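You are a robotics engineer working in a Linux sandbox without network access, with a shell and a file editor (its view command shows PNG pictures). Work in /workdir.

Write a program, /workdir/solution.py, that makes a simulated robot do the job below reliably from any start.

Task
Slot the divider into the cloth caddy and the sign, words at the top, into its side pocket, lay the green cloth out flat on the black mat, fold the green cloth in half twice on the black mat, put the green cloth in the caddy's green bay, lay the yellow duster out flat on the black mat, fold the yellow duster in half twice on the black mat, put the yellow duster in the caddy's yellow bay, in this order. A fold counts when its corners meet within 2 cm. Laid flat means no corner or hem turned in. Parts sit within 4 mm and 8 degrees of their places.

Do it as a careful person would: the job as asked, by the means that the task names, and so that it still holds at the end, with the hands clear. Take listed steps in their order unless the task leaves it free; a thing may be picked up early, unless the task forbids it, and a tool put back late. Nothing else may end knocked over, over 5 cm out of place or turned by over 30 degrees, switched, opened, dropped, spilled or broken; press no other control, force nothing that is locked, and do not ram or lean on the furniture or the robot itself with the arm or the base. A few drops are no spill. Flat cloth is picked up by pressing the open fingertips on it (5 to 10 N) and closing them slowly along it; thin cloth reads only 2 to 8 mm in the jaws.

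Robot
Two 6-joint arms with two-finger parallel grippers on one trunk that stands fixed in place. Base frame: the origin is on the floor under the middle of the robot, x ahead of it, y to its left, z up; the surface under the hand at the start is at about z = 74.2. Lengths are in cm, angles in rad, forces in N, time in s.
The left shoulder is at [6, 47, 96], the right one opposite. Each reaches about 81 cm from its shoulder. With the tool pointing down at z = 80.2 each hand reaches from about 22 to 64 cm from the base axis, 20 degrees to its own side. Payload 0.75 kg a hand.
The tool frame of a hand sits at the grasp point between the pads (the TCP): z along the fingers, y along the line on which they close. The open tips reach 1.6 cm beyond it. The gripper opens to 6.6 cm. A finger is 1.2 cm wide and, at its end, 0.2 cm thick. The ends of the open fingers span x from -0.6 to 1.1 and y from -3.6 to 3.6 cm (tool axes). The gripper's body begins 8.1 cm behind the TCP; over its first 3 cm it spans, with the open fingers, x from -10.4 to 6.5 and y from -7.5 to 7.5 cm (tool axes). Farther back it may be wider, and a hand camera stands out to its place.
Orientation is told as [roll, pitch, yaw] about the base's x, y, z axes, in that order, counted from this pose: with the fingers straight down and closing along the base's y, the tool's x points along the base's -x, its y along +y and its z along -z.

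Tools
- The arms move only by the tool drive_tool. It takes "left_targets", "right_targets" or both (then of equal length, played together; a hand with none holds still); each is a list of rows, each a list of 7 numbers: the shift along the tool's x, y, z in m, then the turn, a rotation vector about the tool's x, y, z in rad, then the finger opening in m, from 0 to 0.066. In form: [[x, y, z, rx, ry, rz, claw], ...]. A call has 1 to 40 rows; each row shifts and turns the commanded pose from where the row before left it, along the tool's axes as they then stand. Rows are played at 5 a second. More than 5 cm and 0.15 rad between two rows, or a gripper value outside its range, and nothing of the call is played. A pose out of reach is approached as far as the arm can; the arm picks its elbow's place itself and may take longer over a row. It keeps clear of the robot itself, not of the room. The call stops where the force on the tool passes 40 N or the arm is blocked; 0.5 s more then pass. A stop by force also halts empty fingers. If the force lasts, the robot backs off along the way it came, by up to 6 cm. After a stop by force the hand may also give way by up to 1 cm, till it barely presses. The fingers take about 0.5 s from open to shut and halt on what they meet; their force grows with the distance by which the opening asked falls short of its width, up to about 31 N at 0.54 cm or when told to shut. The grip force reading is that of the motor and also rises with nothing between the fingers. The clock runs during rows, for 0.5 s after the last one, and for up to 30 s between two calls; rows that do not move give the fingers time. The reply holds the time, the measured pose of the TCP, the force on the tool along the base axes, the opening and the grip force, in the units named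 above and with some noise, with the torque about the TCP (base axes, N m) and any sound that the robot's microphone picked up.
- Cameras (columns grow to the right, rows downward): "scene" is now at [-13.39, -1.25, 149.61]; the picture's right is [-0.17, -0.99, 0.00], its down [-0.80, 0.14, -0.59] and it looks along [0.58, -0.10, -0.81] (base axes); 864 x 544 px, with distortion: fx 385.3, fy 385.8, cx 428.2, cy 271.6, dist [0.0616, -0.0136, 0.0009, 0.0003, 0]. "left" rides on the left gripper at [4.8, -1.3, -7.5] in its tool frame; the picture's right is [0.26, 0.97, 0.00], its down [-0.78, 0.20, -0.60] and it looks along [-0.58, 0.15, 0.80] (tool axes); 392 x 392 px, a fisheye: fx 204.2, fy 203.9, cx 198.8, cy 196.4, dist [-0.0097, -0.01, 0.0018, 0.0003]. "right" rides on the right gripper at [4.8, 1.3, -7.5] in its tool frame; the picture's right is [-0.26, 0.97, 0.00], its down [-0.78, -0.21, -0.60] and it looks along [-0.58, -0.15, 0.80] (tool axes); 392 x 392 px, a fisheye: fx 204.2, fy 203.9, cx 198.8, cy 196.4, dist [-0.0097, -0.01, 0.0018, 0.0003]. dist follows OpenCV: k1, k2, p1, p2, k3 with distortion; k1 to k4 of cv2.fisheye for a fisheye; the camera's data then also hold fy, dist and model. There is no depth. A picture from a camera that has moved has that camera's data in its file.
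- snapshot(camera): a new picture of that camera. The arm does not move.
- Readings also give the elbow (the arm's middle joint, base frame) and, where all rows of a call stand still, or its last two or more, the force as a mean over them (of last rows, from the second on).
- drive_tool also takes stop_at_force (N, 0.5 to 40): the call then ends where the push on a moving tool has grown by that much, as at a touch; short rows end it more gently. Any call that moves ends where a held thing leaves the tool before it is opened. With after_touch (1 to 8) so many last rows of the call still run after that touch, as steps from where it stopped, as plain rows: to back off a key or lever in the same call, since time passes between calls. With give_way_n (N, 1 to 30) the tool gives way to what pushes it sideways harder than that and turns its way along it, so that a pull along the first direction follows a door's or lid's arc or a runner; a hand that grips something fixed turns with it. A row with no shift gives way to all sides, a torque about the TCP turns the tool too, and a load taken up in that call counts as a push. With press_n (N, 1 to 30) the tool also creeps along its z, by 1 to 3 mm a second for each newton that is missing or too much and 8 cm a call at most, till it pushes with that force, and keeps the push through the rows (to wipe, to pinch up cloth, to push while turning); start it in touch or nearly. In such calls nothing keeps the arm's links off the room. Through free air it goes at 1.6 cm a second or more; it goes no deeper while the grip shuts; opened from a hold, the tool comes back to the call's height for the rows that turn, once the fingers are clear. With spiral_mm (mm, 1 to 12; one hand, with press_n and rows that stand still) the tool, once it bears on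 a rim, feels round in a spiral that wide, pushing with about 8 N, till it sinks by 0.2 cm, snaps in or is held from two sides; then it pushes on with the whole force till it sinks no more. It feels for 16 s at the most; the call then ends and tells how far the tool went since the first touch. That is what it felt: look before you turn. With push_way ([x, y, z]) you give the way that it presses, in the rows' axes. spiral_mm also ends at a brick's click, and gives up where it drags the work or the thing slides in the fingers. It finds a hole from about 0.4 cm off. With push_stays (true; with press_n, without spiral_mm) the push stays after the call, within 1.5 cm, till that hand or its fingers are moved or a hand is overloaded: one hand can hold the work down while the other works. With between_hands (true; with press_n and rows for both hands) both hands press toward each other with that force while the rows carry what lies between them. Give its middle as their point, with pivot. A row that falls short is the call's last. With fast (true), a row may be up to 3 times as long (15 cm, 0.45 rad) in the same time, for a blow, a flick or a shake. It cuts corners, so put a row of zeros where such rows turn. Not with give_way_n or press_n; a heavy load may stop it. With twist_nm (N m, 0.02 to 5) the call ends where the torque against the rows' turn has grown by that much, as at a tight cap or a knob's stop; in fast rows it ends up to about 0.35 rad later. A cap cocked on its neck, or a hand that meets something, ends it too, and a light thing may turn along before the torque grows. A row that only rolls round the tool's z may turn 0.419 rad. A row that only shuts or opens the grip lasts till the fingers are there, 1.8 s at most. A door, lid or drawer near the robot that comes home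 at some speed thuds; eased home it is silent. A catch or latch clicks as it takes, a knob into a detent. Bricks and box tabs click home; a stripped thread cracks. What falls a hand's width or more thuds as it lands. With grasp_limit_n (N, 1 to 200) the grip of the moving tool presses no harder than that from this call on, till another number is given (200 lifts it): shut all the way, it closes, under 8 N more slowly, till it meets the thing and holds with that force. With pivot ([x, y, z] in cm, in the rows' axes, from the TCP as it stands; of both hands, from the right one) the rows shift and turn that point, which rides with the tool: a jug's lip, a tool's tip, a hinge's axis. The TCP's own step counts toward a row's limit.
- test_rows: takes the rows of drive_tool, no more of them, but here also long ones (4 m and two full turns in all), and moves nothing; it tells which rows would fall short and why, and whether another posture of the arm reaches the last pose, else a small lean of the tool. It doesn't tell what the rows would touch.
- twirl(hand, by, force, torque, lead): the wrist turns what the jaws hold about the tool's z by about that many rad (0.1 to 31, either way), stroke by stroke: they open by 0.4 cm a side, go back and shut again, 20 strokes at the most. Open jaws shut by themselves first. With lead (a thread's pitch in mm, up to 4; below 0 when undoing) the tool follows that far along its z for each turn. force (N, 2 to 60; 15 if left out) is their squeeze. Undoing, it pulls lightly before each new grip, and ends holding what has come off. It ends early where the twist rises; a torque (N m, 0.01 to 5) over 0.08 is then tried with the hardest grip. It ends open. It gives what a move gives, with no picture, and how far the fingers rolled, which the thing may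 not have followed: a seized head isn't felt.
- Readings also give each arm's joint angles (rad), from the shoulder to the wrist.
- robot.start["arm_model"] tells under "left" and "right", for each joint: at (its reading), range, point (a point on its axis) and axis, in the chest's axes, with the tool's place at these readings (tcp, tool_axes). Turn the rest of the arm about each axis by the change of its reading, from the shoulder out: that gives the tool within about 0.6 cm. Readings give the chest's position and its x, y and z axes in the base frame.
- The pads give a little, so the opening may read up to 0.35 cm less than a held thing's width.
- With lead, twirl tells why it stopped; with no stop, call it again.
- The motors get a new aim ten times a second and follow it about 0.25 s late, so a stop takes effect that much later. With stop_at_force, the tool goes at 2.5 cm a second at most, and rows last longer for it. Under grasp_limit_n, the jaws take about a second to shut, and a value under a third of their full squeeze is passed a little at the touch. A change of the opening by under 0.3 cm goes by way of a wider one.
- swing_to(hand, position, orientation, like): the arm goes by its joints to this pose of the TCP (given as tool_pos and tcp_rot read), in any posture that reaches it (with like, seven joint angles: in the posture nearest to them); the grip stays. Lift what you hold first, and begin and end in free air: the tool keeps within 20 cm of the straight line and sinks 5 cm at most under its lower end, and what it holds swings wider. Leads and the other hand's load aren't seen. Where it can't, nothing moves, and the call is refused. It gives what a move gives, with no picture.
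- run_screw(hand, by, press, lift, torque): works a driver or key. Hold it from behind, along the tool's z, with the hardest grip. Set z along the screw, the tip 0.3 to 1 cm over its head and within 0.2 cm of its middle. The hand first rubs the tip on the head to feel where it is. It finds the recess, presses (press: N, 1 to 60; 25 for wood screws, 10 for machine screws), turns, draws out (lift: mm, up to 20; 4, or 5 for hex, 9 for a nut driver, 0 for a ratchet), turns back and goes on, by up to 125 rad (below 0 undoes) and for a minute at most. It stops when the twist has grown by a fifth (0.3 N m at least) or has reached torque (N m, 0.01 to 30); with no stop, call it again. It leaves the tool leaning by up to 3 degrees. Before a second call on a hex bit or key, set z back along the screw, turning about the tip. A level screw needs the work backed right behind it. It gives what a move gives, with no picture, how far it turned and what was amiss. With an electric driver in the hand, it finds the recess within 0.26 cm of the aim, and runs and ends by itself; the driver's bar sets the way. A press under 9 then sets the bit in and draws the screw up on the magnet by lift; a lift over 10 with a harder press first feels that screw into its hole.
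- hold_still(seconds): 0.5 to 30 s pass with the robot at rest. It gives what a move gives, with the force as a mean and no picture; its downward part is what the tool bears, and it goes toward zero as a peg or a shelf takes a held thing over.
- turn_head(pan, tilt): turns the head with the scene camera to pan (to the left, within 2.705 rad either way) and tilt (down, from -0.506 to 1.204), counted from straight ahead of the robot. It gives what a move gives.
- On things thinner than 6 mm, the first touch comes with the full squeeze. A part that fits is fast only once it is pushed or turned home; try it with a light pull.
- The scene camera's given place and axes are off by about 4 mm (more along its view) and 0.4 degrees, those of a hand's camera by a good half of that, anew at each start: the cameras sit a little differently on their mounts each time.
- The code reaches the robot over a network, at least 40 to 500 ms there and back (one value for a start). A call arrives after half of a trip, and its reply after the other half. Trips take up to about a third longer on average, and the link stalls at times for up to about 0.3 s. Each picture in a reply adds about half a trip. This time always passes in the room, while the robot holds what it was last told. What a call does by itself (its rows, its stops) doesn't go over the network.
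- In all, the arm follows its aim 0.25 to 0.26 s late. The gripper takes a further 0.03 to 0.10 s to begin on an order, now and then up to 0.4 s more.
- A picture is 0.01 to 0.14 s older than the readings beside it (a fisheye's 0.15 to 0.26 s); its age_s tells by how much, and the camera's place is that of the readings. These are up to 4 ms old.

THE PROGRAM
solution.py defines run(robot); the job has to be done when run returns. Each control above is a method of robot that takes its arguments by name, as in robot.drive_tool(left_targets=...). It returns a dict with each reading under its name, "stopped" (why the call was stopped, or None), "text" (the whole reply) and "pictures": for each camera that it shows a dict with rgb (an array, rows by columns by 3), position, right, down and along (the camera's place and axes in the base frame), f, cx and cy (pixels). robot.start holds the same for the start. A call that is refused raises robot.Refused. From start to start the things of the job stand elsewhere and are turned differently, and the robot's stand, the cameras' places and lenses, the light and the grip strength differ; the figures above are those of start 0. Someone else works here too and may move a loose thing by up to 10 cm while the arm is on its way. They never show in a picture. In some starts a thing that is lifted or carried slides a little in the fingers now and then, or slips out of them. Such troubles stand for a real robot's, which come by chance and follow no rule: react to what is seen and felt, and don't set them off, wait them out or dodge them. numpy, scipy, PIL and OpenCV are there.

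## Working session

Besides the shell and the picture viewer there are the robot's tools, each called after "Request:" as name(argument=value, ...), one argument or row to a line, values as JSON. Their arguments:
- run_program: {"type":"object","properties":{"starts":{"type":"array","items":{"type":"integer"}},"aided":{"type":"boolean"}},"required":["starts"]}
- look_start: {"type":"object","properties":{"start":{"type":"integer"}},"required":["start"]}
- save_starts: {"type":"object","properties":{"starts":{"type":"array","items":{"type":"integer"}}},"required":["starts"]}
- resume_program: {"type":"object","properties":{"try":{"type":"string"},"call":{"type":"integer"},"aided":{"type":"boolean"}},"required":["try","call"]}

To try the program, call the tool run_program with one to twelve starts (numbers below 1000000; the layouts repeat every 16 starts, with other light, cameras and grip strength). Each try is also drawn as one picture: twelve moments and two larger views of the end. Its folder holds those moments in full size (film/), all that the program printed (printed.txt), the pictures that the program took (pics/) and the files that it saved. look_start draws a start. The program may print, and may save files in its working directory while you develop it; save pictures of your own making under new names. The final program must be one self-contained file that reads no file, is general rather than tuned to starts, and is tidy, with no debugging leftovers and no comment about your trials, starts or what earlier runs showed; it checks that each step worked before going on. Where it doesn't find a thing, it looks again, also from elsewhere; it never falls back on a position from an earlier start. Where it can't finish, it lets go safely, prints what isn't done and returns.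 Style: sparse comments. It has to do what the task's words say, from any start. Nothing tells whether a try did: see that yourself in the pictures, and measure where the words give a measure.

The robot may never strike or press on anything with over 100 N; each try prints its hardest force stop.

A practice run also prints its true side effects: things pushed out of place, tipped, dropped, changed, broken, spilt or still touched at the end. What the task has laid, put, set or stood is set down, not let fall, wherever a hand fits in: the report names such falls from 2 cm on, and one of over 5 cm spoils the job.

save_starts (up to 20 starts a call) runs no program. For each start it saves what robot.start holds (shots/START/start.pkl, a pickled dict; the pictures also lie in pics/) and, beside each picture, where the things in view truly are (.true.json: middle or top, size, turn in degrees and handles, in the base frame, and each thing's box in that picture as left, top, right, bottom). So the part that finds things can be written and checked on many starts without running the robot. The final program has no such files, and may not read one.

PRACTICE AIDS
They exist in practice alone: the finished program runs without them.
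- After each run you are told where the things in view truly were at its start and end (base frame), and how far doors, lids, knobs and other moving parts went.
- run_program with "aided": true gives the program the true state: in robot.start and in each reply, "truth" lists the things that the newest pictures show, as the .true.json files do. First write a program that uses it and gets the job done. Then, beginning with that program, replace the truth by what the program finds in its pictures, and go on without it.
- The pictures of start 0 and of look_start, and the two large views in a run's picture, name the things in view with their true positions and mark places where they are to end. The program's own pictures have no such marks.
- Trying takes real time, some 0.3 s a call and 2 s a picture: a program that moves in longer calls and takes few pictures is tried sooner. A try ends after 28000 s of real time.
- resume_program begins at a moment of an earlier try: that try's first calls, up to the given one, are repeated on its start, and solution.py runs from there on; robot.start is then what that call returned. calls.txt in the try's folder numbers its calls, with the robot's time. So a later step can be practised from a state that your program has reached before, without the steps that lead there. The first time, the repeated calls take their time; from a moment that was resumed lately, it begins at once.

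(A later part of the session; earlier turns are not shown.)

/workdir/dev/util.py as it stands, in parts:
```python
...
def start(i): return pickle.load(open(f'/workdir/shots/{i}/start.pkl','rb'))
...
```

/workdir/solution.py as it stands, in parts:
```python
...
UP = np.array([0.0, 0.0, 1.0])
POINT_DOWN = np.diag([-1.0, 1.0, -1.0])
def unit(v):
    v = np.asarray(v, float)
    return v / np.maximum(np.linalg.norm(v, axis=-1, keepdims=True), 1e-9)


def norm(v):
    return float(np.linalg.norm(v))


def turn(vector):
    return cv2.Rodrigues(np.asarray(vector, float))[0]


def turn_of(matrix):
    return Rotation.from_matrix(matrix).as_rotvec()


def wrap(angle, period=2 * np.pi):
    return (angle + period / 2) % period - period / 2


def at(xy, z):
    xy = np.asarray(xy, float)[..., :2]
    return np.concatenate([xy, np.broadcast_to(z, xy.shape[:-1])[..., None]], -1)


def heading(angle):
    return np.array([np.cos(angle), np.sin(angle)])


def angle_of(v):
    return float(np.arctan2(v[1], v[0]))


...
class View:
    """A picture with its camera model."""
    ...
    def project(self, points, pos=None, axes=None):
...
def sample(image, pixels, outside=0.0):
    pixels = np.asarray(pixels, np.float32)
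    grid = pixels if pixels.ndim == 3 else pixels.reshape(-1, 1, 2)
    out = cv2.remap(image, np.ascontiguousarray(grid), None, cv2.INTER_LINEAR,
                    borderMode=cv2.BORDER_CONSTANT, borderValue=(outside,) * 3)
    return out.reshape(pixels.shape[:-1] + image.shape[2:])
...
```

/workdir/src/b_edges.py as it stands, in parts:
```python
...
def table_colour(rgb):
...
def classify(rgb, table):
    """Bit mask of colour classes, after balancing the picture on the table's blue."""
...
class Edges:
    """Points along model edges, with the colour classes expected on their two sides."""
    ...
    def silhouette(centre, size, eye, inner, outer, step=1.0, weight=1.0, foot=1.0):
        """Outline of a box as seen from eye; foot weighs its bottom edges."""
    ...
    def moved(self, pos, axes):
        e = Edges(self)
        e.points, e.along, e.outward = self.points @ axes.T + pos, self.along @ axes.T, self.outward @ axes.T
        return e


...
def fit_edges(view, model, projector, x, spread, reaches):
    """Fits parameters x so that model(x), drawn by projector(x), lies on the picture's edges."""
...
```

View /workdir/v/a.png

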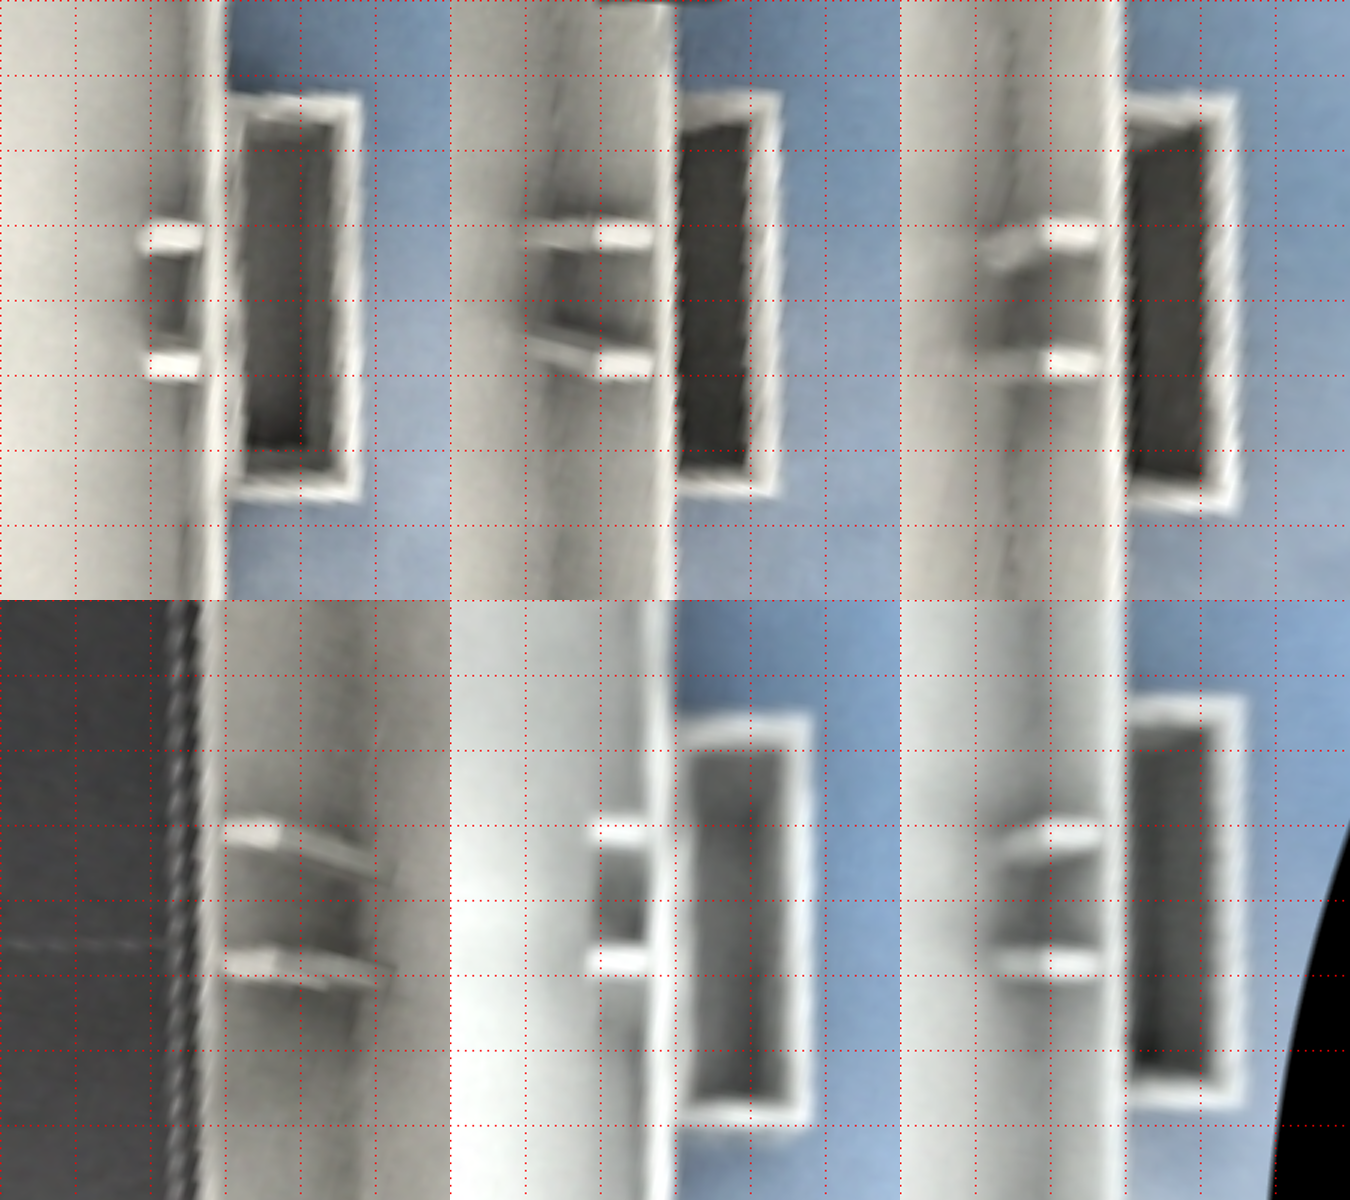

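```bash
cd /workdir; cat > src/c_arm.py <<'EOF'


SURFACE = 74.2
TIP = 1.6
OPEN = 6.6
ROW_TIME = 0.2


class Pose:
    """A rigid frame; for a hand also the finger opening."""

    def __init__(self, pos, axes=np.eye(3), grip=None):
        self.pos, self.axes, self.grip = np.array(pos, float), np.array(axes, float), grip

    def __matmul__(self, other):
        if isinstance(other, Pose):
            return Pose(self.pos + self.axes @ other.pos, self.axes @ other.axes)
        return np.asarray(other, float) @ self.axes.T + self.pos

    def inverse(self):
        return Pose(-self.pos @ self.axes, self.axes.T)

    def shifted(self, by, grip=None):
        return Pose(self.pos + by, self.axes, self.grip if grip is None else grip)

    def raised(self, by, grip=None):
        return self.shifted(UP * by, grip)

    def opened(self, grip):
        return Pose(self.pos, self.axes, grip)

    def twisted(self, twist):
        return Pose(self.pos + twist[:3], turn(twist[3:]) @ self.axes, self.grip)

    def twist_to(self, other):
        return np.r_[other.pos - self.pos, turn_of(other.axes @ self.axes.T)]

    @property
    def yaw(self):
        return angle_of(self.axes[:, 0])

    @property
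    def tip(self):
        return self.pos + TIP * self.axes[:, 2]


def level(xy, z, yaw):
    return Pose(at(xy, z), turn(UP * yaw))


def hand_axes(yaw, lean=0.0):
    """Fingers down and leaning towards the heading yaw, closing across that heading."""
    return turn(UP * yaw) @ turn([0, -lean, 0]) @ POINT_DOWN


class Arm:
    """One arm: its reach, its command, and how its true pose differs from the read one."""

    SPREAD = np.r_[[0.04] * 6, [0.5, 0.5, 0.15], [0.2] * 3, [0.004] * 3]
    LOOSENESS = np.diag([0.08] * 3 + [0.003] * 3) ** 2

    def __init__(self, name, start):
        self.name = name
        model = start["arm_model"][name]
        points = np.array(model["point"]) + start["chest position"]
        self.shoulder = points[1]
        self.side = np.sign(self.shoulder[1])
        self.upper, self.fore = norm(points[3] - points[1]), norm(points[5] - points[3])
        self.hand = norm(np.array(model["tcp"]) + start["chest position"] - points[5])
        self.information, self.evidence = np.diag(self.SPREAD ** -2), np.zeros(len(self.SPREAD))
        self.offsets = self.evidence.copy()
        self.update(start)
        self.aim = self.read.opened(min(self.width, OPEN))

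    def update(self, reply):
        axes = Rotation.from_euler("xyz", reply[self.name + "_tcp_rot"]).as_matrix() @ POINT_DOWN
        self.read = Pose(reply[self.name + "_tool_pos"], axes)
        self.width = reply[self.name + "_grip_width"]
        self.force = np.array(reply.get(self.name + "_mean force", reply[self.name + "_force"]))

    def links(self, pose):
        wrist = pose.pos - self.hand * pose.axes[:, 2]
        span = wrist - self.shoulder
        out, far = unit(at(span, 0.0)), norm(span)
        rise = np.arcsin(span[2] / far) + np.arccos(
            np.clip((self.upper ** 2 + far ** 2 - self.fore ** 2) / (2 * self.upper * far), -1, 1))
        return out, rise, self.shoulder + self.upper * (np.cos(rise) * out + np.sin(rise) * UP), wrist

    def roll(self, pose):
        """Angle of the last joint."""
        _, _, elbow, wrist = self.links(pose)
        hinge = unit(np.cross(wrist - elbow, pose.axes[:, 2]))
        return float(np.arctan2(hinge @ pose.axes[:, 0], hinge @ pose.axes[:, 1]))

    def slack(self, pose):
        """How far, in cm, the pose lies inside the arm's comfortable range."""
        out, rise, elbow, wrist = self.links(pose)
        fore, z = unit(wrist - elbow), pose.axes[:, 2]
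        bend, hinge = np.arccos(np.clip(fore @ z, -1, 1)), unit(np.cross(fore, z))
        span = norm(wrist - self.shoulder)
        return float(min(self.upper + self.fore - 0.6 - span, span - 16, 12 * (rise - 0.19), 12 * (bend - 0.25),
                         12 * (2.1 - bend), 8 * (2.8 - abs(self.roll(pose))), 8 * (hinge @ np.cross(UP, out) - 0.2)))

    def error_basis(self, pose):
        """Twists of the tool (first nine) and its camera (all) per unit of each unknown offset."""
        out, _, elbow, wrist = self.links(pose)
        across, fore, z = np.cross(UP, out), unit(wrist - elbow), pose.axes[:, 2]
        joints = ((UP, self.shoulder), (across, self.shoulder), (across, elbow), (fore, wrist),
                  (unit(np.cross(fore, z)), wrist), (z, wrist))
        lens = pose @ [4.8, -1.3 * self.side, -7.5]
        turns = [np.r_[np.cross(a, pose.pos - p), a] for a, p in joints + tuple((a, lens) for a in pose.axes.T)]
        shifts = [np.r_[a, 0, 0, 0] for a in (*np.eye(3), *pose.axes.T)]
        return np.array(turns[:6] + shifts + turns[6:]).T

    def error(self, read):
        return self.error_basis(read)[:, :9] @ self.offsets[:9]

    def learn(self, twist, covariance):
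        basis, weight = self.error_basis(self.read), np.linalg.inv(covariance + self.LOOSENESS)
        self.information = self.information + basis.T @ weight @ basis
        self.evidence = self.evidence + basis.T @ weight @ twist
        self.offsets = np.linalg.solve(self.information, self.evidence)

    def to_read(self, pose):
        guess = pose.twisted(-self.error(pose))
        return pose.twisted(-self.error(guess))

    @property
    def pose(self):
        return self.read.twisted(self.error(self.read))

    @property
    def goal(self):
        return self.aim.twisted(self.error(self.aim))

    def reaches(self, *poses, slack=0.0):
        return all(self.slack(self.to_read(p)) >= slack for p in poses)

    def bearing(self, point):
        return angle_of(np.asarray(point)[:2] - self.shoulder[:2])

    def between(self, a, b, share):
        """Pose on the way from a to b, turning the way that the last joint allows."""
        turning = wrap(angle_of(b.axes[:, 1]) - angle_of(a.axes[:, 1]))
        if abs(turning) > 1.0 and min(-a.axes[2, 2], -b.axes[2, 2]) > 0.4:
            expected = self.roll(a) - self.roll(b) + wrap(self.bearing(b.pos) - self.bearing(a.pos))
            turning = expected + wrap(turning - expected)
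        rest = turn_of(turn(-UP * turning) @ b.axes @ a.axes.T)
        return Pose(a.pos + share * (b.pos - a.pos), turn(UP * turning * share) @ turn(rest * share) @ a.axes,
                    a.grip + share * (b.grip - a.grip)), abs(turning) + norm(rest)

    def row_to(self, pose):
        row = np.r_[(pose.pos - self.aim.pos) @ self.aim.axes / 100, turn_of(self.aim.axes.T @ pose.axes),
                    np.clip(pose.grip, 0, OPEN) / 100]
        self.aim = pose
        return [float(v) for v in row]


class Rig:
    """Moves both arms in true coordinates."""

    def __init__(self, robot):
        self.robot = robot
        self.left, self.right = Arm("left", robot.start), Arm("right", robot.start)
        self.arms = (self.left, self.right)
        self.reply = robot.start

    def other(self, arm):
        return self.right if arm is self.left else self.left

    def note(self, reply):
        self.reply = reply
        for arm in self.arms:
            arm.update(reply)

    def play(self, paths, **options):
        """Plays lists of read poses as rows; gives the reason if it was stopped."""
        count = max(len(p) for p in paths.values())
        for first in range(0, count, 40):
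            before = {arm: arm.aim.grip for arm in paths}
            rows = {arm.name + "_targets": [arm.row_to(p) for p in path[first:first + 40]] for arm, path in paths.items()}
            self.note(self.robot.drive_tool(**rows, **options))
            for arm in paths:
                if self.reply["stopped"] or "press_n" in options or arm.name + " hand out of reach" in self.reply["text"]:
                    unfinished = self.reply["stopped"] and before[arm] != arm.aim.grip
                    arm.aim = arm.read.opened(min(before[arm], arm.aim.grip) if unfinished else arm.aim.grip)
            if self.reply["stopped"]:
                return self.reply["stopped"]
        return None

    def move(self, paths, speed=20.0, grip_speed=12.0, rest=0, **options):
        """Moves hands together through equally many true poses; speed (cm/s) may be given per leg."""
        paths = {arm: [p] if isinstance(p, Pose) else list(p) for arm, p in paths.items()}
        legs = max(len(p) for p in paths.values())
        steps = {arm: [arm.aim] for arm in paths}
        for leg, pace in enumerate(np.broadcast_to(speed, legs)):
            ends, count = {}, 1
            for arm, path in paths.items():
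                a, b = steps[arm][-1], arm.to_read(path[min(leg, len(path) - 1)])
                ends[arm] = a, b.opened(a.grip if b.grip is None else b.grip)
                count = max(count, norm(b.pos - a.pos) / (min(pace, 23) * ROW_TIME), arm.between(*ends[arm], 0)[1] / 0.14,
                            abs(ends[arm][1].grip - a.grip) / (grip_speed * ROW_TIME))
            count = int(np.ceil(count))
            for arm, (a, b) in ends.items():
                steps[arm] += [arm.between(a, b, k / count)[0] for k in range(1, count + 1)]
        return self.play({arm: s[1:] + [s[-1]] * rest for arm, s in steps.items()}, **options)

    def settle(self, targets, within=0.15, angle=0.02, rounds=5):
        """Adds what is still missing to the command, until the hands are where they should be."""
        for _ in range(rounds):
            paths = {}
            for arm, target in targets.items():
                miss = arm.pose.twist_to(target)
                if norm(miss[:3]) > within or norm(miss[3:]) > angle:
                    miss *= min(1.0, 1.5 / max(norm(miss[:3]), 1e-6), 0.1 / max(norm(miss[3:]), 1e-6))
                    paths[arm] = [arm.aim.twisted(miss)] * 2
            if not paths or self.play(paths):
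                break

    def grip(self, openings, speed=12.0, rest=1, **options):
        count = max(int(np.ceil(abs(o - arm.aim.grip) / (speed * ROW_TIME))) for arm, o in openings.items())
        return self.play({arm: [arm.aim.opened(g) for g in np.r_[np.linspace(arm.aim.grip, o, count + 1)[1:], [o] * rest]]
                          for arm, o in openings.items()}, **options)

    def parked(self, arm):
        return Pose(at(arm.shoulder + [21, -3 * arm.side, 0], SURFACE + 28), hand_axes(0.0), OPEN)

    def park(self, *arms):
        paths = {}
        for arm in arms or self.arms:
            here, home = arm.goal, self.parked(arm)
            if norm(here.pos - home.pos) > 3:
                inward = unit(at(arm.shoulder - here.pos, 0.0))
                rise = max(SURFACE + 16 - here.pos[2], 0.0)
                paths[arm] = [here.raised(rise / 2), here.shifted(UP * rise + inward * rise / 3), home]
        if paths:
            self.move(paths, 23)
EOF
cat > src/d_world.py <<'EOF'


MAT_SIZE = (39.0, 37.0)
TRAY_SIZE = (37.64, 18.64, 4.0)
TRAY_FLOOR = 0.2
BAY_OFFSET = {GREEN: -9.6, YELLOW: 9.62}
LABEL_SIZE = (3.96, 10.97)
FINGER = ((1.9, -0.9, 0.9, 0.5), (-2.5, -1.3, 1.5, 2.6), (-3.5, -1.5, 2.3, 4.5), (-6, -2.2, 2.3, 5), (-9, -2.5, 2.0, 5))


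class Trouble(Exception):
    pass


def blobs(mask, least):
    """Connected regions of at least so many pixels, largest first."""
    count, labels, stats, _ = cv2.connectedComponentsWithStats(mask.astype(np.uint8), connectivity=4)
    order = 1 + np.argsort(-stats[1:, cv2.CC_STAT_AREA])
    return [labels == k for k in order[:12] if stats[k, cv2.CC_STAT_AREA] >= least]


def disc(radius):
    return cv2.getStructuringElement(cv2.MORPH_ELLIPSE, (2 * int(radius) + 1,) * 2)


def morph(mask, operation, radius):
    return cv2.morphologyEx(mask.astype(np.uint8), operation, disc(radius)) > 0


def finger_mask(view, tool, width):
    mask = np.zeros(view.rgb.shape[:2], np.uint8)
    for side in (-1, 1):
        rings = np.array([[[x, side * (width / 2 + y), z] for x, y in ((x0, -0.15), (x1, -0.15), (x1, y1), (x0, y1))]
                          for z, x0, x1, y1 in FINGER])
        for a, b in zip(rings, rings[1:]):
            for t in np.arange(4) / 4:
                corners = np.vstack([a + (b - a) * t, a + (b - a) * (t + 0.25)])
                cv2.fillConvexPoly(mask, cv2.convexHull(view.project(tool @ corners).astype(np.int32)), 1)
    rows, columns = np.indices(mask.shape)
    return (mask > 0) | (np.hypot(columns - view.centre[0], rows - view.centre[1]) > view.focal[0]) | (
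        rows > view.centre[1] + 0.75 * view.focal[1])


class Plan:
    """A top-down grid over the table."""

    def __init__(self, low, high, step):
        self.low, self.step = np.array(low, float), step
        self.xy = np.stack(np.meshgrid(*(np.arange(a, b, step) for a, b in zip(low, high)), indexing="ij"), -1)

    def classes(self, view, z):
        pixels = view.project(at(self.xy, z)).astype(np.float32)
        return cv2.remap(view.classes, pixels, None, cv2.INTER_NEAREST, borderMode=cv2.BORDER_CONSTANT)

    def cell(self, xy):
        return (np.asarray(xy)[..., :2] - self.low) / self.step

    def value(self, grid, xy, outside=0.0):
        return sample(grid.astype(np.float32), self.cell(xy)[..., ::-1], outside)

    def fill(self, polygon):
        mask = np.zeros(self.xy.shape[:2], np.uint8)
        cv2.fillPoly(mask, [np.round(self.cell(polygon)[:, ::-1] * 8).astype(np.int32)], 1, shift=3)
        return mask > 0

    def distance(self, mask):
        return cv2.distanceTransform((~mask).astype(np.uint8), cv2.DIST_L2, 5) * self.step


def rectangle(pose, size, margin=0.0):
    return (pose @ at(np.array([[-1, -1], [1, -1], [1, 1], [-1, 1]]) * (np.array(size[:2]) / 2 + margin), 0.0))[:, :2]


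def planar(pose, x):
    return pose.twisted(np.r_[x[0], x[1], 0, 0, 0, x[2]])


def mat_edges():
    return Edges.rectangle(np.zeros(3), MAT_SIZE, DARK, TABLE, 0.7)


def caddy_edges(eye):
    labels = [Edges.rectangle([x, 0, 0.26], LABEL_SIZE, colour, WHITE, 0.5) for colour, x in BAY_OFFSET.items()]
    return Edges(Edges.silhouette(np.array([0, 0, 1.82]), TRAY_SIZE, eye, WHITE, TABLE | DARK, 0.6, foot=0.05), *labels)


class World:
    """Cameras and the things that stay: table, mat and caddy."""

    def __init__(self, rig):
        self.rig, self.robot = rig, rig.robot
        self.plan = Plan((12, -85), (92, 85), 0.25)
        self.balance = {}
        self.head_error = np.zeros(6)
        self.mat = self.caddy = self.table = None

    def view(self, camera):
        view = View(self.robot.snapshot(camera=camera)["pictures"][camera])
        colour = table_colour(view.rgb)
        self.balance[camera] = self.balance.get(camera, TABLE_COLOUR) if colour is None else colour
        view.balance = self.balance[camera]
        view.classes = classify(view.rgb, view.balance)
        return view

    def overview(self):
        view = self.view("scene")
        view.pos, view.axes = view.pos + self.head_error[:3], turn(self.head_error[3:]) @ view.axes
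        return view

    def landmarks(self, eye):
        return Edges(mat_edges().moved(self.mat.pos, self.mat.axes),
                     caddy_edges(self.caddy.inverse() @ eye).moved(self.caddy.pos, self.caddy.axes))

    def survey(self):
        for pan, tilt in ((0.0, 0.9), (0.0, 1.05), (0.3, 0.85), (-0.3, 0.85)):
            self.rig.note(self.robot.turn_head(pan=pan, tilt=tilt))
            if self.find_fixtures(self.view("scene")):
                return
        raise Trouble("the mat and the caddy were not found")

    def find_fixtures(self, view):
        plan = self.plan
        classes = plan.classes(view, SURFACE)
        blue = blobs(morph(classes == TABLE, cv2.MORPH_OPEN, 2), 1500)
        if not blue:
            return False
        top = cv2.boxPoints(cv2.minAreaRect(plan.xy[np.any(blue, 0)].astype(np.float32)))
        self.table = plan.fill(top)
        dark = blobs(morph(morph(self.table & (classes == DARK), cv2.MORPH_CLOSE, 2), cv2.MORPH_OPEN, 4), 9000)
        caddy = self.spot_caddy(view)
        if not dark or caddy is None:
            return False
        centre, _, degrees = cv2.minAreaRect(plan.xy[dark[0]].astype(np.float32))
        mat = level(centre, SURFACE, caddy.yaw + wrap(np.radians(degrees) - caddy.yaw, np.pi / 2))
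        x, fitted, _ = fit_edges(view, lambda x: mat_edges(), lambda x: lambda p: view.project(planar(mat, x) @ p),
                                 np.zeros(3), [1, 1, 0.05], (8, 4, 2))
        mat, own = planar(mat, x), (mat_edges(), caddy_edges(caddy.inverse() @ view.pos))

        def projector(x):
            # the caddy's points are told from the mat's by their height
            return lambda p: view.project(np.where(p[:, 2:] < -50, planar(mat, x[6:9]) @ (p + 100 * UP), planar(caddy, x[9:]) @ p),
                                          view.pos + x[:3], turn(x[3:6]) @ view.axes)

        both = Edges(own[0].moved(-100 * UP, np.eye(3)), own[1])
        x, fitted, _ = fit_edges(view, lambda x: both, projector, np.zeros(12),
                                 np.r_[[0.8] * 3, [0.012] * 3, [3, 3, 0.1] * 2], (4, 3, 2, 2))
        self.head_error, self.mat, self.caddy = x[:6], planar(mat, x[6:9]), planar(caddy, x[9:])
        return fitted > 0.5 * len(both.points)

    def spot_caddy(self, view):
        plan = self.plan
        white = blobs(morph(self.table & (plan.classes(view, SURFACE + 2) == WHITE), cv2.MORPH_OPEN, 1), 3000)
        classes = plan.classes(view, SURFACE + TRAY_FLOOR)
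        for region in white:
            inside = plan.fill(cv2.convexHull(plan.xy[region].astype(np.float32))[:, 0])
            labels = [blobs(inside & (classes == colour), 200) for colour in (GREEN, YELLOW)]
            if all(labels):
                green, yellow = (plan.xy[found[0]].mean(0) for found in labels)
                return level((green + yellow) / 2, SURFACE, angle_of(yellow - green))
        return None

    def track_caddy(self, view):
        """Follows the caddy in an overview, in case it was moved."""
        edges = caddy_edges(self.caddy.inverse() @ view.pos)
        best = None
        for guess in (self.caddy, self.spot_caddy(view)):
            if guess is not None:
                x, fitted, _ = fit_edges(view, lambda x: edges, lambda x: lambda p: view.project(planar(guess, x) @ p),
                                         np.zeros(3), [2, 2, 0.1], (8, 4, 2, 2))
                if best is None or fitted > best[0] + 10:
                    best = fitted, planar(guess, x)
        change = self.caddy.twist_to(best[1])
        if best[0] > 70 and (norm(change[:3]) > 0.25 or abs(change[5]) > 0.012):
            self.caddy = best[1]

    def close_up(self, arm, rough=False, learn=True):
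        """A picture from a hand, placed by the mat and the caddy where they show."""
        view = self.view(arm.name)
        view.classes[finger_mask(view, arm.read, arm.width)] = 0
        mount = arm.read.inverse() @ Pose(view.pos, view.axes)
        basis = arm.error_basis(arm.read)
        expected = basis @ arm.offsets

        def camera(x):
            return arm.read.twisted(x) @ mount

        def projector(x):
            lens = camera(x)
            return lambda p: view.project(p, lens.pos, lens.axes)

        edges = self.landmarks(camera(expected).pos)
        spread, reaches = ([1.5] * 3 + [0.12] * 3, (32, 20, 12, 6, 3, 2, 2)) if rough else ([1.0] * 3 + [0.04] * 3, (9, 5, 3, 2, 2))
        x, view.fitted, covariance = fit_edges(view, lambda x: edges, projector, expected, spread, reaches)
        view.surprise = x - expected
        plausible = rough or (norm(view.surprise[:3]) < 1.0 and norm(view.surprise[3:]) < 0.05)
        if view.fitted < (90 if rough else 40) or not plausible:
            x, view.fitted = expected, 0
        elif learn and view.fitted >= 90:
            arm.learn(x, covariance / 12)
        lens = camera(x)
        view.pos, view.axes = lens.pos, lens.axes
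        view.tool = arm.pose.twisted(x - basis @ arm.offsets)
        return view

    def calibrate(self):
        rig, mat = self.rig, self.mat.pos
        for arm in rig.arms:
            inward = -arm.side * np.pi / 2
            stations = [(mat[0] - 12, 12, 21, 0.6, 0.15), (mat[0] - 12, 13, 14, 1.0, 0.0), (mat[0] + 4, 19, 15, 0.9, 0.3),
                        (mat[0] - 9, 6, 15, 0.55, 0.4), (mat[0] - 10, 16, 16, 0.15, 0.0)]
            seen = 0
            for x, aside, height, facing, lean in stations:
                pose = Pose([x, mat[1] + arm.side * aside, SURFACE + height], hand_axes(facing * inward, lean), OPEN)
                while not arm.reaches(pose, slack=0.5):
                    pose = pose.shifted(unit(at(arm.shoulder - pose.pos, 0.0)))
                rig.move({arm: pose}, rest=1)
                seen += self.close_up(arm, rough=seen < 3).fitted > 0
            rig.park(arm)
            if seen < 2:
                raise Trouble(f"the {arm.name} hand's camera did not find the mat")
EOF
cat > dev/dbg.py <<'EOF'

import pickle, time
np.set_printoptions(precision=2, suppress=True, linewidth=170)
def P(*a): print(*a, flush=True)
_cu=World.close_up
def close_up(self,arm,*a,**k):
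    v=_cu(self,arm,*a,**k); P('   close_up',arm.name,v.fitted,v.surprise[:3],np.degrees(v.surprise[3:])); return v
World.close_up=close_up
EOF
cat > dev/p_contact.py <<'EOF'
def run(robot):
    rig=Rig(robot); w=World(rig); rig.park(); w.survey()
    P(w.mat.pos,w.mat.yaw,w.caddy.pos,w.caddy.yaw,w.head_error)
    w.calibrate()
    a=rig.right
    def st(tag):
        P(tag,'t',rig.reply['time'],'pose',a.pose.pos,'aim-read',a.read.twist_to(a.aim)*[1,1,1,57,57,57],'F',a.force,'w',a.width,rig.reply['stopped'])
    p=Pose(w.caddy.pos+[0,-3,10],hand_axes(np.pi/2,0.1),3)
    rig.move({a:[p.raised(8),p]}); st('over caddy')
    for k in range(8):
        rig.settle({a:p},0.01,0.001,1); P('  miss',a.pose.twist_to(p)*[1,1,1,57,57,57],a.read.twist_to(a.aim)*[1,1,1,57,57,57])
    for k in range(4):
        p=p.raised(-0.5); rig.play({a:[a.aim.raised(-.5)]*2}); P('  down',a.pose.twist_to(p)*[1,1,1,57,57,57],a.force)
    p=p.shifted([0.15,0.15,0])
    for k in range(6):
        rig.settle({a:p},0.01,0.001,1); P('  miss',a.pose.twist_to(p)*[1,1,1,57,57,57],a.read.twist_to(a.aim)*[1,1,1,57,57,57])
    w.close_up(a)
    p=Pose(w.mat.pos+[-15,-12,TIP+2],hand_axes(0.5,0.0),3)
    rig.move({a:[a.goal.raised(8),p.raised(12),p]}); st('over mat')
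    rig.move({a:p.raised(-4)},2.5,stop_at_force=4); st('touch'); P(rig.reply['text'])
    rig.play({a:[a.aim]*3}); st('rest')
    rig.move({a:p}); st('up')
    rig.move({a:p.raised(-1.7)}); st('near')
    rig.play({a:[a.aim]*10},press_n=6); st('press'); P([l for l in rig.reply['text'].split('\n') if not l.startswith(('left_','right_','chest','head'))])
    rig.play({a:[a.aim]*3}); st('rest')
    rig.grip({a:0},3,press_n=6); st('shut')
    rig.move({a:p}); st('up')
    for d in (1.5,2,2.5,3,3.5,4):
        rig.move({a:p.raised(-d)},5,rest=2); st('pos %.1f'%d)
    rig.move({a:p}); st('up')
EOF
cat src/[a-d]_*.py dev/dbg.py dev/p_contact.py > solution.py
```

```text
(no output)
```

Request:
run_program(
  starts=[3,4],
)

```text
start 3: the program ran to its end; ended at 82 s after 61 calls; force stops 1, the hardest at 46 N; side effects: none; picture: runs/005_start3/film.png
truly, at the start (base frame, cm): red divider middle [53.5, 7.5, 76.7], turned -82.0 degrees; white sign middle [49.8, -9.1, 77.7], turned -130.0 degrees; green cloth middle [37.9, 29.4, 76.9], its own corners [[43.7, 36.2, 74.7], [35.7, 32.0, 74.3], [30.5, 24.0, 74.4], [44.0, 36.7, 76.0]], 19% lying open; black mat top [47.7, 3.5, 74.2], turned -90.0 degrees; caddy's green bay top [38.4, -26.0, 74.4], turned -90.0 degrees; yellow duster middle [56.7, 34.0, 75.5], its own corners [[58.2, 41.0, 74.1], [60.7, 29.9, 74.1], [59.5, 29.0, 77.2], [52.8, 45.1, 74.2]], 31% lying open; caddy's yellow bay top [57.6, -26.0, 74.4], turned -90.0 degrees; cloth caddy middle [48.0, -27.0, 76.0], turned -90.0 degrees
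truly, at the end (base frame, cm): red divider middle [53.5, 7.5, 76.7], turned -82.0 degrees; white sign middle [49.8, -9.1, 77.7], turned -130.0 degrees; green cloth middle [37.9, 29.4, 76.9], its own corners [[43.7, 36.2, 74.7], [35.7, 32.0, 74.3], [30.5, 24.0, 74.4], [44.0, 36.7, 76.0]], 19% lying open; black mat top [47.7, 3.5, 74.2], turned -90.0 degrees; caddy's green bay top [38.4, -26.0, 74.4], turned -90.0 degrees; yellow duster middle [56.7, 34.0, 75.5], its own corners [[58.2, 41.0, 74.1], [60.7, 29.9, 74.1], [59.5, 29.0, 77.2], [52.8, 45.1, 74.2]], 31% lying open; cloth caddy middle [48.0, -27.0, 76.0], turned -90.0 degrees
9, 47.92, 124.99]
right_tool_pos: [33.24, -8.84, 75.93]
right_tcp_rot: [-0.016, 0.019, 0.489]
right_force: [-1.2, -0.2, 0.3]
right_ft_torque: [0.03, -0.1, 0.0]
right_grip_width: 3.01
right_finger_force: 0.1
right_joint angles: [0.953, 0.712, 0.0, 1.543, -0.005, 0.913, 0.466]
right_elbow: [20.01, -27.41, 114.8]
right joints allow a turn about the tool's z of: [2.443, -3.491]
chest position: [-0.0, -0.0, 96.0]
chest axes: [[1.0, 0.0, 0.0], [0.0, 1.0, 0.0], [0.0, 0.0, 1.0]]
head pan, tilt: [0.002, 0.899]
stopped in row 7 (right hand): the force on the tool changed by as much as was asked; the commanded pose now lies on the row's line, as far along as the tool got
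rest t 63.4 pose [32.76 -9.1  76.1 ] aim-read [ 0.    0.   -0.01  0.    0.    0.  ] F [-0.26 -0.39 -0.04] w 3.01 None
up t 64.2 pose [32.47 -9.43 77.19] aim-read [ 0.05  0.18  0.6   0.28 -0.35  0.23] F [ 4.6  5.2 -2.9] w 3.01 None
near t 65.1 pose [32.65 -9.16 76.65] aim-read [-0.13 -0.1  -0.54 -0.44  0.18  0.08] F [-0.8 -0.5  2.3] w 3.01 None
press t 67.7 pose [32.68 -9.13 76.11] aim-read [0. 0. 0. 0. 0. 0.] F [-0.61 -1.05  7.9 ] w 3.01 None
['time: 67.7', "right joints allow a turn about the tool's z of: [2.443, -3.491]"]
rest t 69.0 pose [32.68 -9.13 76.11] aim-read [ 0.    0.    0.   -0.05  0.1   0.  ] F [1.18 1.15 5.83] w 3.01 None
shut t 71.8 pose [32.65 -9.09 76.11] aim-read [0. 0. 0. 0. 0. 0.] F [-1.57 -2.67  6.75] w 0.0 None
up t 72.9 pose [32.29 -9.6  76.41] aim-read [ 0.23  0.36  1.37  1.08 -0.76  0.04] F [ 3.2  3.8 -4.1] w 3.04 None
pos 1.5 t 74.3 pose [32.5  -9.24 76.19] aim-read [ 0.02 -0.01  0.11 -0.08  0.11  0.01] F [0.4  0.15 2.18] w 3.04 None
pos 2.0 t 75.6 pose [32.51 -9.23 76.08] aim-read [ 0.01 -0.02 -0.28 -0.08  0.11  0.01] F [-1.34 -3.27  9.3 ] w 2.98 None
pos 2.5 t 76.8 pose [32.5  -9.2  76.08] aim-read [ 0.01 -0.05 -0.78 -0.13  0.08  0.02] F [-2.98 -5.39 17.77] w 2.94 None
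pos 3.0 t 78.1 pose [32.5  -9.18 76.08] aim-read [ 0.01 -0.07 -1.28 -0.18  0.19  0.08] F [-6.32 -9.86 26.48] w 2.91 None
pos 3.5 t 79.3 pose [32.49 -9.16 76.1 ] aim-read [ 0.02 -0.09 -1.79 -0.18  0.19  0.08] F [ -7.56 -12.91  34.94] w 2.88 None
pos 4.0 t 80.4 pose [32.54 -9.28 76.09] aim-read [0. 0. 0. 0. 0. 0.] F [-0.3 -1.   3.6] w 3.17 stopped in row 2 (right hand): the force on the tool passed its limit at 46 N (the readings are from after the stop); the commanded pose is now the measured one
up t 81.8 pose [32.16 -9.5  76.89] aim-read [ 0.36  0.26  0.89  0.68 -0.84  0.05] F [ 1.2  1.  -2.5] w 3.26 None

start 4: the program ran to its end; ended at 94 s after 61 calls; force stops 2, the hardest at 43 N; side effects: none; picture: runs/005_start4/film.png
truly, at the start (base frame, cm): red divider middle [50.3, -5.5, 76.7], turned -102.0 degrees; white sign middle [47.7, -19.6, 77.7], turned -121.0 degrees; green cloth middle [38.2, 26.6, 76.8], its own corners [[44.0, 34.7, 75.1], [35.5, 30.0, 74.3], [30.8, 21.4, 74.3], [45.0, 33.8, 75.9]], 20% lying open; black mat top [47.7, -6.5, 74.2], turned -90.0 degrees; caddy's green bay top [38.4, -36.0, 74.4], turned -90.0 degrees; yellow duster middle [56.7, 24.0, 75.5], its own corners [[58.2, 31.0, 74.1], [60.7, 19.9, 74.1], [59.5, 19.0, 77.2], [52.8, 35.1, 74.2]], 31% lying open; caddy's yellow bay top [57.6, -36.0, 74.4], turned -90.0 degrees; cloth caddy middle [48.0, -37.0, 76.0], turned -90.0 degrees
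truly, at the end (base frame, cm): red divider middle [50.3, -5.5, 76.7], turned -102.0 degrees; white sign middle [47.7, -19.6, 77.7], turned -121.0 degrees; green cloth middle [38.2, 26.6, 76.8], its own corners [[44.0, 34.7, 75.1], [35.5, 30.0, 74.3], [30.8, 21.4, 74.3], [45.0, 33.8, 75.9]], 20% lying open; black mat top [47.7, -6.5, 74.2], turned -90.0 degrees; caddy's green bay top [38.4, -36.0, 74.4], turned -90.0 degrees; yellow duster middle [56.7, 24.0, 75.5], its own corners [[58.2, 31.0, 74.1], [60.7, 19.9, 74.1], [59.5, 19.0, 77.2], [52.8, 35.1, 74.2]], 31% lying open; cloth caddy middle [48.0, -37.0, 76.0], turned -90.0 degrees
ght_finger_force: 0.1
right_joint angles: [0.841, 0.513, 0.0, 1.953, -0.023, 0.63, 0.374]
right_elbow: [19.3, -32.19, 119.2]
right joints allow a turn about the tool's z of: [2.618, -3.316]
chest position: [0.02, -0.0, 96.01]
chest axes: [[1.0, 0.0, 0.0], [0.0, 1.0, 0.0], [0.0, 0.0, 1.0]]
head pan, tilt: [0.002, 0.902]
stopped in row 7 (right hand): the force on the tool changed by as much as was asked; the commanded pose now lies on the row's line, as far along as the tool got
rest t 74.0 pose [ 32.76 -18.78  75.73] aim-read [ 0.   -0.01  0.    0.05  0.03  0.12] F [1.71 1.72 0.06] w 3.0 None
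up t 75.1 pose [ 32.37 -19.21  77.18] aim-read [ 0.12  0.24  0.63  0.71 -0.68  0.21] F [ 2.6  3.1 -3.5] w 3.0 None
near t 76.2 pose [ 32.58 -18.96  76.51] aim-read [-0.09 -0.01 -0.41 -0.09  0.08  0.29] F [ 0.2 -0.1  2. ] w 3.0 None
press t 79.0 pose [ 32.53 -18.96  75.73] aim-read [0. 0. 0. 0. 0. 0.] F [-1.16 -2.04  6.99] w 2.98 None
['time: 79.0', "right joints allow a turn about the tool's z of: [2.618, -3.316]"]
rest t 80.5 pose [ 32.53 -18.95  75.73] aim-read [ 0.   -0.01  0.    0.    0.    0.  ] F [-0.15 -1.17  3.8 ] w 2.98 None
shut t 82.5 pose [ 32.48 -18.73  75.71] aim-read [0. 0. 0. 0. 0. 0.] F [-1.28 -1.26  9.26] w 0.0 None
up t 83.7 pose [ 32.07 -19.22  76.79] aim-read [ 0.42  0.25  1.03  0.93 -1.08 -0.25] F [ 1.4  2.4 -3.9] w 2.98 None
pos 1.5 t 85.4 pose [ 32.35 -18.93  76.25] aim-read [ 0.14 -0.04  0.06  0.09 -0.27 -0.23] F [-0.15  0.16  2.22] w 2.98 None
pos 2.0 t 86.9 pose [ 32.3  -18.99  75.7 ] aim-read [ 0.18  0.03  0.1   0.31 -0.41 -0.21] F [-1.24 -0.92  3.81] w 2.98 None
pos 2.5 t 88.5 pose [ 32.31 -18.98  75.69] aim-read [ 0.18  0.02 -0.38  0.27 -0.3  -0.2 ] F [-4.48 -4.42 16.06] w 2.96 None
pos 3.0 t 89.9 pose [ 32.32 -18.97  75.67] aim-read [ 0.17  0.01 -0.86  0.28 -0.28 -0.19] F [-8.39 -7.7  27.49] w 2.94 None
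pos 3.5 t 91.3 pose [ 32.31 -18.99  75.7 ] aim-read [0. 0. 0. 0. 0. 0.] F [-12.39 -11.05  35.43] w 2.96 stopped in row 3 (right hand): the force on the tool passed its limit at 40 N (the readings are from after the stop); the commanded pose is now the measured one
pos 4.0 t 92.9 pose [ 32.31 -18.99  75.7 ] aim-read [0. 0. 0. 0. 0. 0.] F [-11.26 -12.17  35.04] w 2.96 stopped in row 4 (right hand): the force on the tool passed its limit at 43 N (the readings are from after the stop); the commanded pose is now the measured one
up t 94.0 pose [ 32.21 -19.12  77.2 ] aim-read [ 0.28  0.15  0.61  0.56 -0.5  -0.36] F [ 1.3  1.6 -2.7] w 2.98 None
```

```bash
cd /workdir; head -34 runs/005_start3/printed.txt; head -34 runs/005_start4/printed.txt
```

```text
[47.52  2.75 74.2 ] -0.006212672870834213 [ 47.68 -26.83  74.2 ] -0.0066838671004367045 [ 0.02  0.01  0.03 -0.    0.    0.  ]
   close_up left 233 [ 0.31 -0.6  -0.17] [ 1.54 -1.76 -2.52]
   close_up left 276 [ 0.11 -0.15  0.06] [0.02 0.19 0.11]
   close_up left 218 [ 0.22 -0.16  0.07] [-0.27  0.2   0.05]
   close_up left 200 [-0.06  0.13 -0.03] [ 0.05 -0.39 -0.07]
   close_up left 102 [0.01 0.09 0.06] [-0.28 -0.25  0.06]
   close_up right 343 [-0.88 -0.6   0.61] [ 1.34 -1.13  0.6 ]
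   close_up right 228 [ 0.13 -0.17 -0.12] [ 0.2   0.12 -0.05]
   close_up right 175 [ 0.04 -0.65 -0.25] [ 0.11 -0.31 -0.06]
   close_up right 168 [-0.23 -0.05 -0.13] [0.05 0.   0.07]
   close_up right 316 [0.02 0.06 0.01] [-0.12 -0.14  0.05]
over caddy t 37.4 pose [ 47.93 -29.76  84.82] aim-read [-0.25 -0.08 -0.61 -0.79  0.22  0.53] F [1.4 0.2 0.8] w 3.01 None
  miss [-0.05 -0.03  0.17 -0.1   0.1  -0.17] [-0.3  -0.1  -0.45 -0.89  0.31  0.35]
  miss [ 0.03 -0.06  0.19 -0.1  -0.02 -0.24] [-0.28 -0.16 -0.27 -0.99  0.3   0.12]
  miss [ 0.12 -0.05  0.23  0.01 -0.3  -0.32] [-0.16 -0.2  -0.04 -0.98 -0.   -0.19]
  miss [ 0.17 -0.04  0.24  0.   -0.42 -0.1 ] [ 0.01 -0.24  0.2  -0.97 -0.41 -0.3 ]
  miss [ 0.17 -0.02  0.24  0.1  -0.43  0.19] [ 0.17 -0.26  0.44 -0.86 -0.83 -0.11]
  miss [ 0.19  0.05  0.23  0.28 -0.54  0.01] [ 0.36 -0.21  0.67 -0.58 -1.38 -0.11]
  miss [ 0.09  0.04  0.19  0.28 -0.31  0.03] [ 0.45 -0.17  0.86 -0.3  -1.69 -0.09]
  miss [-0.14 -0.03 -0.11  0.01  0.49 -0.02] [ 0.31 -0.2   0.76 -0.29 -1.21 -0.12]
  down [-0.4  -0.08 -0.66 -0.2   1.29  0.06] [ 2.7  1.  -0.9]
  down [-0.57 -0.14 -1.17 -0.36  1.8   0.11] [ 0.1 -0.3  1.2]
  down [-0.61 -0.23 -1.25 -0.58  1.92  0.29] [-1.4 -0.6  2.7]
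  down [-0.57 -0.22 -1.33 -0.58  1.86  0.23] [-0.5  0.4  1.4]
  miss [ 0.09  0.06  0.15 -0.14  0.1  -0.39] [-0.02 -0.33 -0.32 -1.05  0.26 -0.25]
  miss [ 0.21  0.13  0.2   0.18 -0.59 -0.11] [ 0.19 -0.2  -0.13 -0.85 -0.32 -0.35]
  miss [ 0.03  0.08  0.08  0.17 -0.42  0.19] [ 0.21 -0.12 -0.04 -0.67 -0.73 -0.16]
  miss [-0.19  0.08  0.07  0.07  0.26  0.25] [ 0.02 -0.05  0.03 -0.6  -0.48  0.08]
  miss [-0.08 -0.08  0.06 -0.21  0.1   0.07] [-0.06 -0.13  0.09 -0.81 -0.39  0.15]
  miss [-0.07 -0.08  0.06 -0.21 -0.01  0.06] [-0.13 -0.21  0.15 -1.02 -0.4   0.21]
   close_up right 141 [ 0.02 -0.08  0.02] [ 0.22 -0.11 -0.08]
over mat t 60.1 pose [32.91 -9.12 78.3 ] aim-read [-0.39 -0.13 -0.5  -0.48  0.48  0.07] F [0.7 0.  1.7] w 3.01 None
touch t 62.1 pose [32.76 -9.1  76.09] aim-read [0. 0. 0. 0. 0. 0.] F [-1.2 -0.2  0.3] w 3.01 stopped in row 7 (right hand): the force on the tool changed by as much as was asked; the commanded pose now lies on the row's line, as far along as the tool got
time: 62.1
[47.49 -6.98 74.2 ] 0.0010346396551573786 [ 47.91 -36.62  74.2 ] 0.001286358544261831 [ 0.11 -0.03 -0.24  0.    0.01  0.  ]
   close_up left 242 [-0.64 -0.33  0.04] [-1.48  2.18  1.89]
   close_up left 279 [0.24 0.24 0.14] [-0.18  0.74 -0.02]
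   close_up left 222 [ 0.29  0.03 -0.29] [-0.47  0.4  -0.21]
   close_up left 209 [-0.1  -0.05 -0.06] [ 0.04 -0.46 -0.02]
   close_up left 116 [-0.04  0.   -0.02] [ 0.02 -0.02  0.06]
   close_up right 341 [ 0.26 -0.92  0.01] [-0.68  2.34  1.39]
   close_up right 240 [-0.07  0.08  0.  ] [-0.09  0.01  0.06]
   close_up right 181 [ 0.11  0.06 -0.01] [0.19 0.15 0.11]
   close_up right 180 [-0.1  -0.05 -0.01] [0.27 0.02 0.14]
   close_up right 313 [ 0.04 -0.1  -0.  ] [-0.09  0.01  0.  ]
over caddy t 43.7 pose [ 48.01 -39.15  84.29] aim-read [-0.09 -0.47 -0.09 -0.76  0.21  0.2 ] F [0.2 0.8 2. ] w 3.0 None
  miss [-0.04 -0.27  0.01 -0.33  0.11 -0.33] [-0.14 -0.75 -0.09 -1.08  0.32 -0.13]
  miss [-0.01  0.03  0.06 -0.16  0.05 -0.11] [-0.15 -0.71 -0.03 -1.24  0.37 -0.24]
  miss [ 0.1   0.23  0.09  0.43 -0.21  0.1 ] [-0.05 -0.49  0.05 -0.83  0.18 -0.13]
  miss [ 0.11  0.1   0.08  0.14 -0.43  0.36] [ 0.06 -0.38  0.14 -0.69 -0.25  0.23]
  miss [-0.02  0.05  0.1  -0.03 -0.02  0.12] [ 0.05 -0.33  0.23 -0.72 -0.28  0.33]
  miss [ 0.    0.05  0.1  -0.03 -0.02  0.12] [ 0.05 -0.29  0.33 -0.75 -0.3   0.45]
  miss [ 0.08  0.05  0.08 -0.05 -0.3   0.03] [ 0.13 -0.23  0.42 -0.78 -0.61  0.49]
  miss [ 0.07  0.12  0.08  0.13 -0.19 -0.02] [ 0.21 -0.12  0.5  -0.66 -0.8   0.47]
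  down [-0.03  0.11 -0.41  0.14  0.09 -0.1 ] [-2.9 -0.4  1.6]
  down [-0.2   0.1  -0.51  0.16  0.37  0.05] [-2.1 -0.7  1.3]
  down [-0.34  0.08 -0.52  0.17  0.49  0.02] [-0.4 -0.7  1.7]
  down [-0.4   0.07 -0.56  0.19  0.6   0.16] [ 0.4 -0.8  1.9]
  miss [-0.07  0.06 -0.05 -0.08  0.61  0.29] [-0.33 -0.12 -0.23 -0.74  0.6   0.87]
  miss [ 0.19 -0.04  0.13 -0.01 -0.19 -0.07] [-0.14 -0.16 -0.09 -0.72  0.41  0.81]
  miss [ 0.32 -0.03  0.21  0.03 -0.59 -0.11] [ 0.18 -0.19  0.13 -0.67 -0.17  0.71]
  miss [ 0.12 -0.1   0.06 -0.14 -0.29 -0.32] [ 0.3  -0.29  0.19 -0.81 -0.47  0.39]
  miss [ 0.06 -0.05  0.09  0.09 -0.19 -0.48] [ 0.36 -0.35  0.27 -0.72 -0.65 -0.09]
  miss [ 0.02 -0.08  0.06 -0.02 -0.18 -0.36] [ 0.39 -0.43  0.33 -0.75 -0.83 -0.46]
   close_up right 137 [ 0.02 -0.03 -0.04] [ 0.2  -0.15 -0.12]
over mat t 70.3 pose [ 32.86 -18.83  78.26] aim-read [-0.36 -0.14 -0.46 -0.36  0.5   0.02] F [0.9 0.6 1.8] w 3.0 None
touch t 72.6 pose [ 32.76 -18.79  75.73] aim-read [0. 0. 0. 0. 0. 0.] F [1.2 0.2 0.7] w 2.96 stopped in row 7 (right hand): the force on the tool changed by as much as was asked; the commanded pose now lies on the row's line, as far along as the tool got
time: 72.6
```

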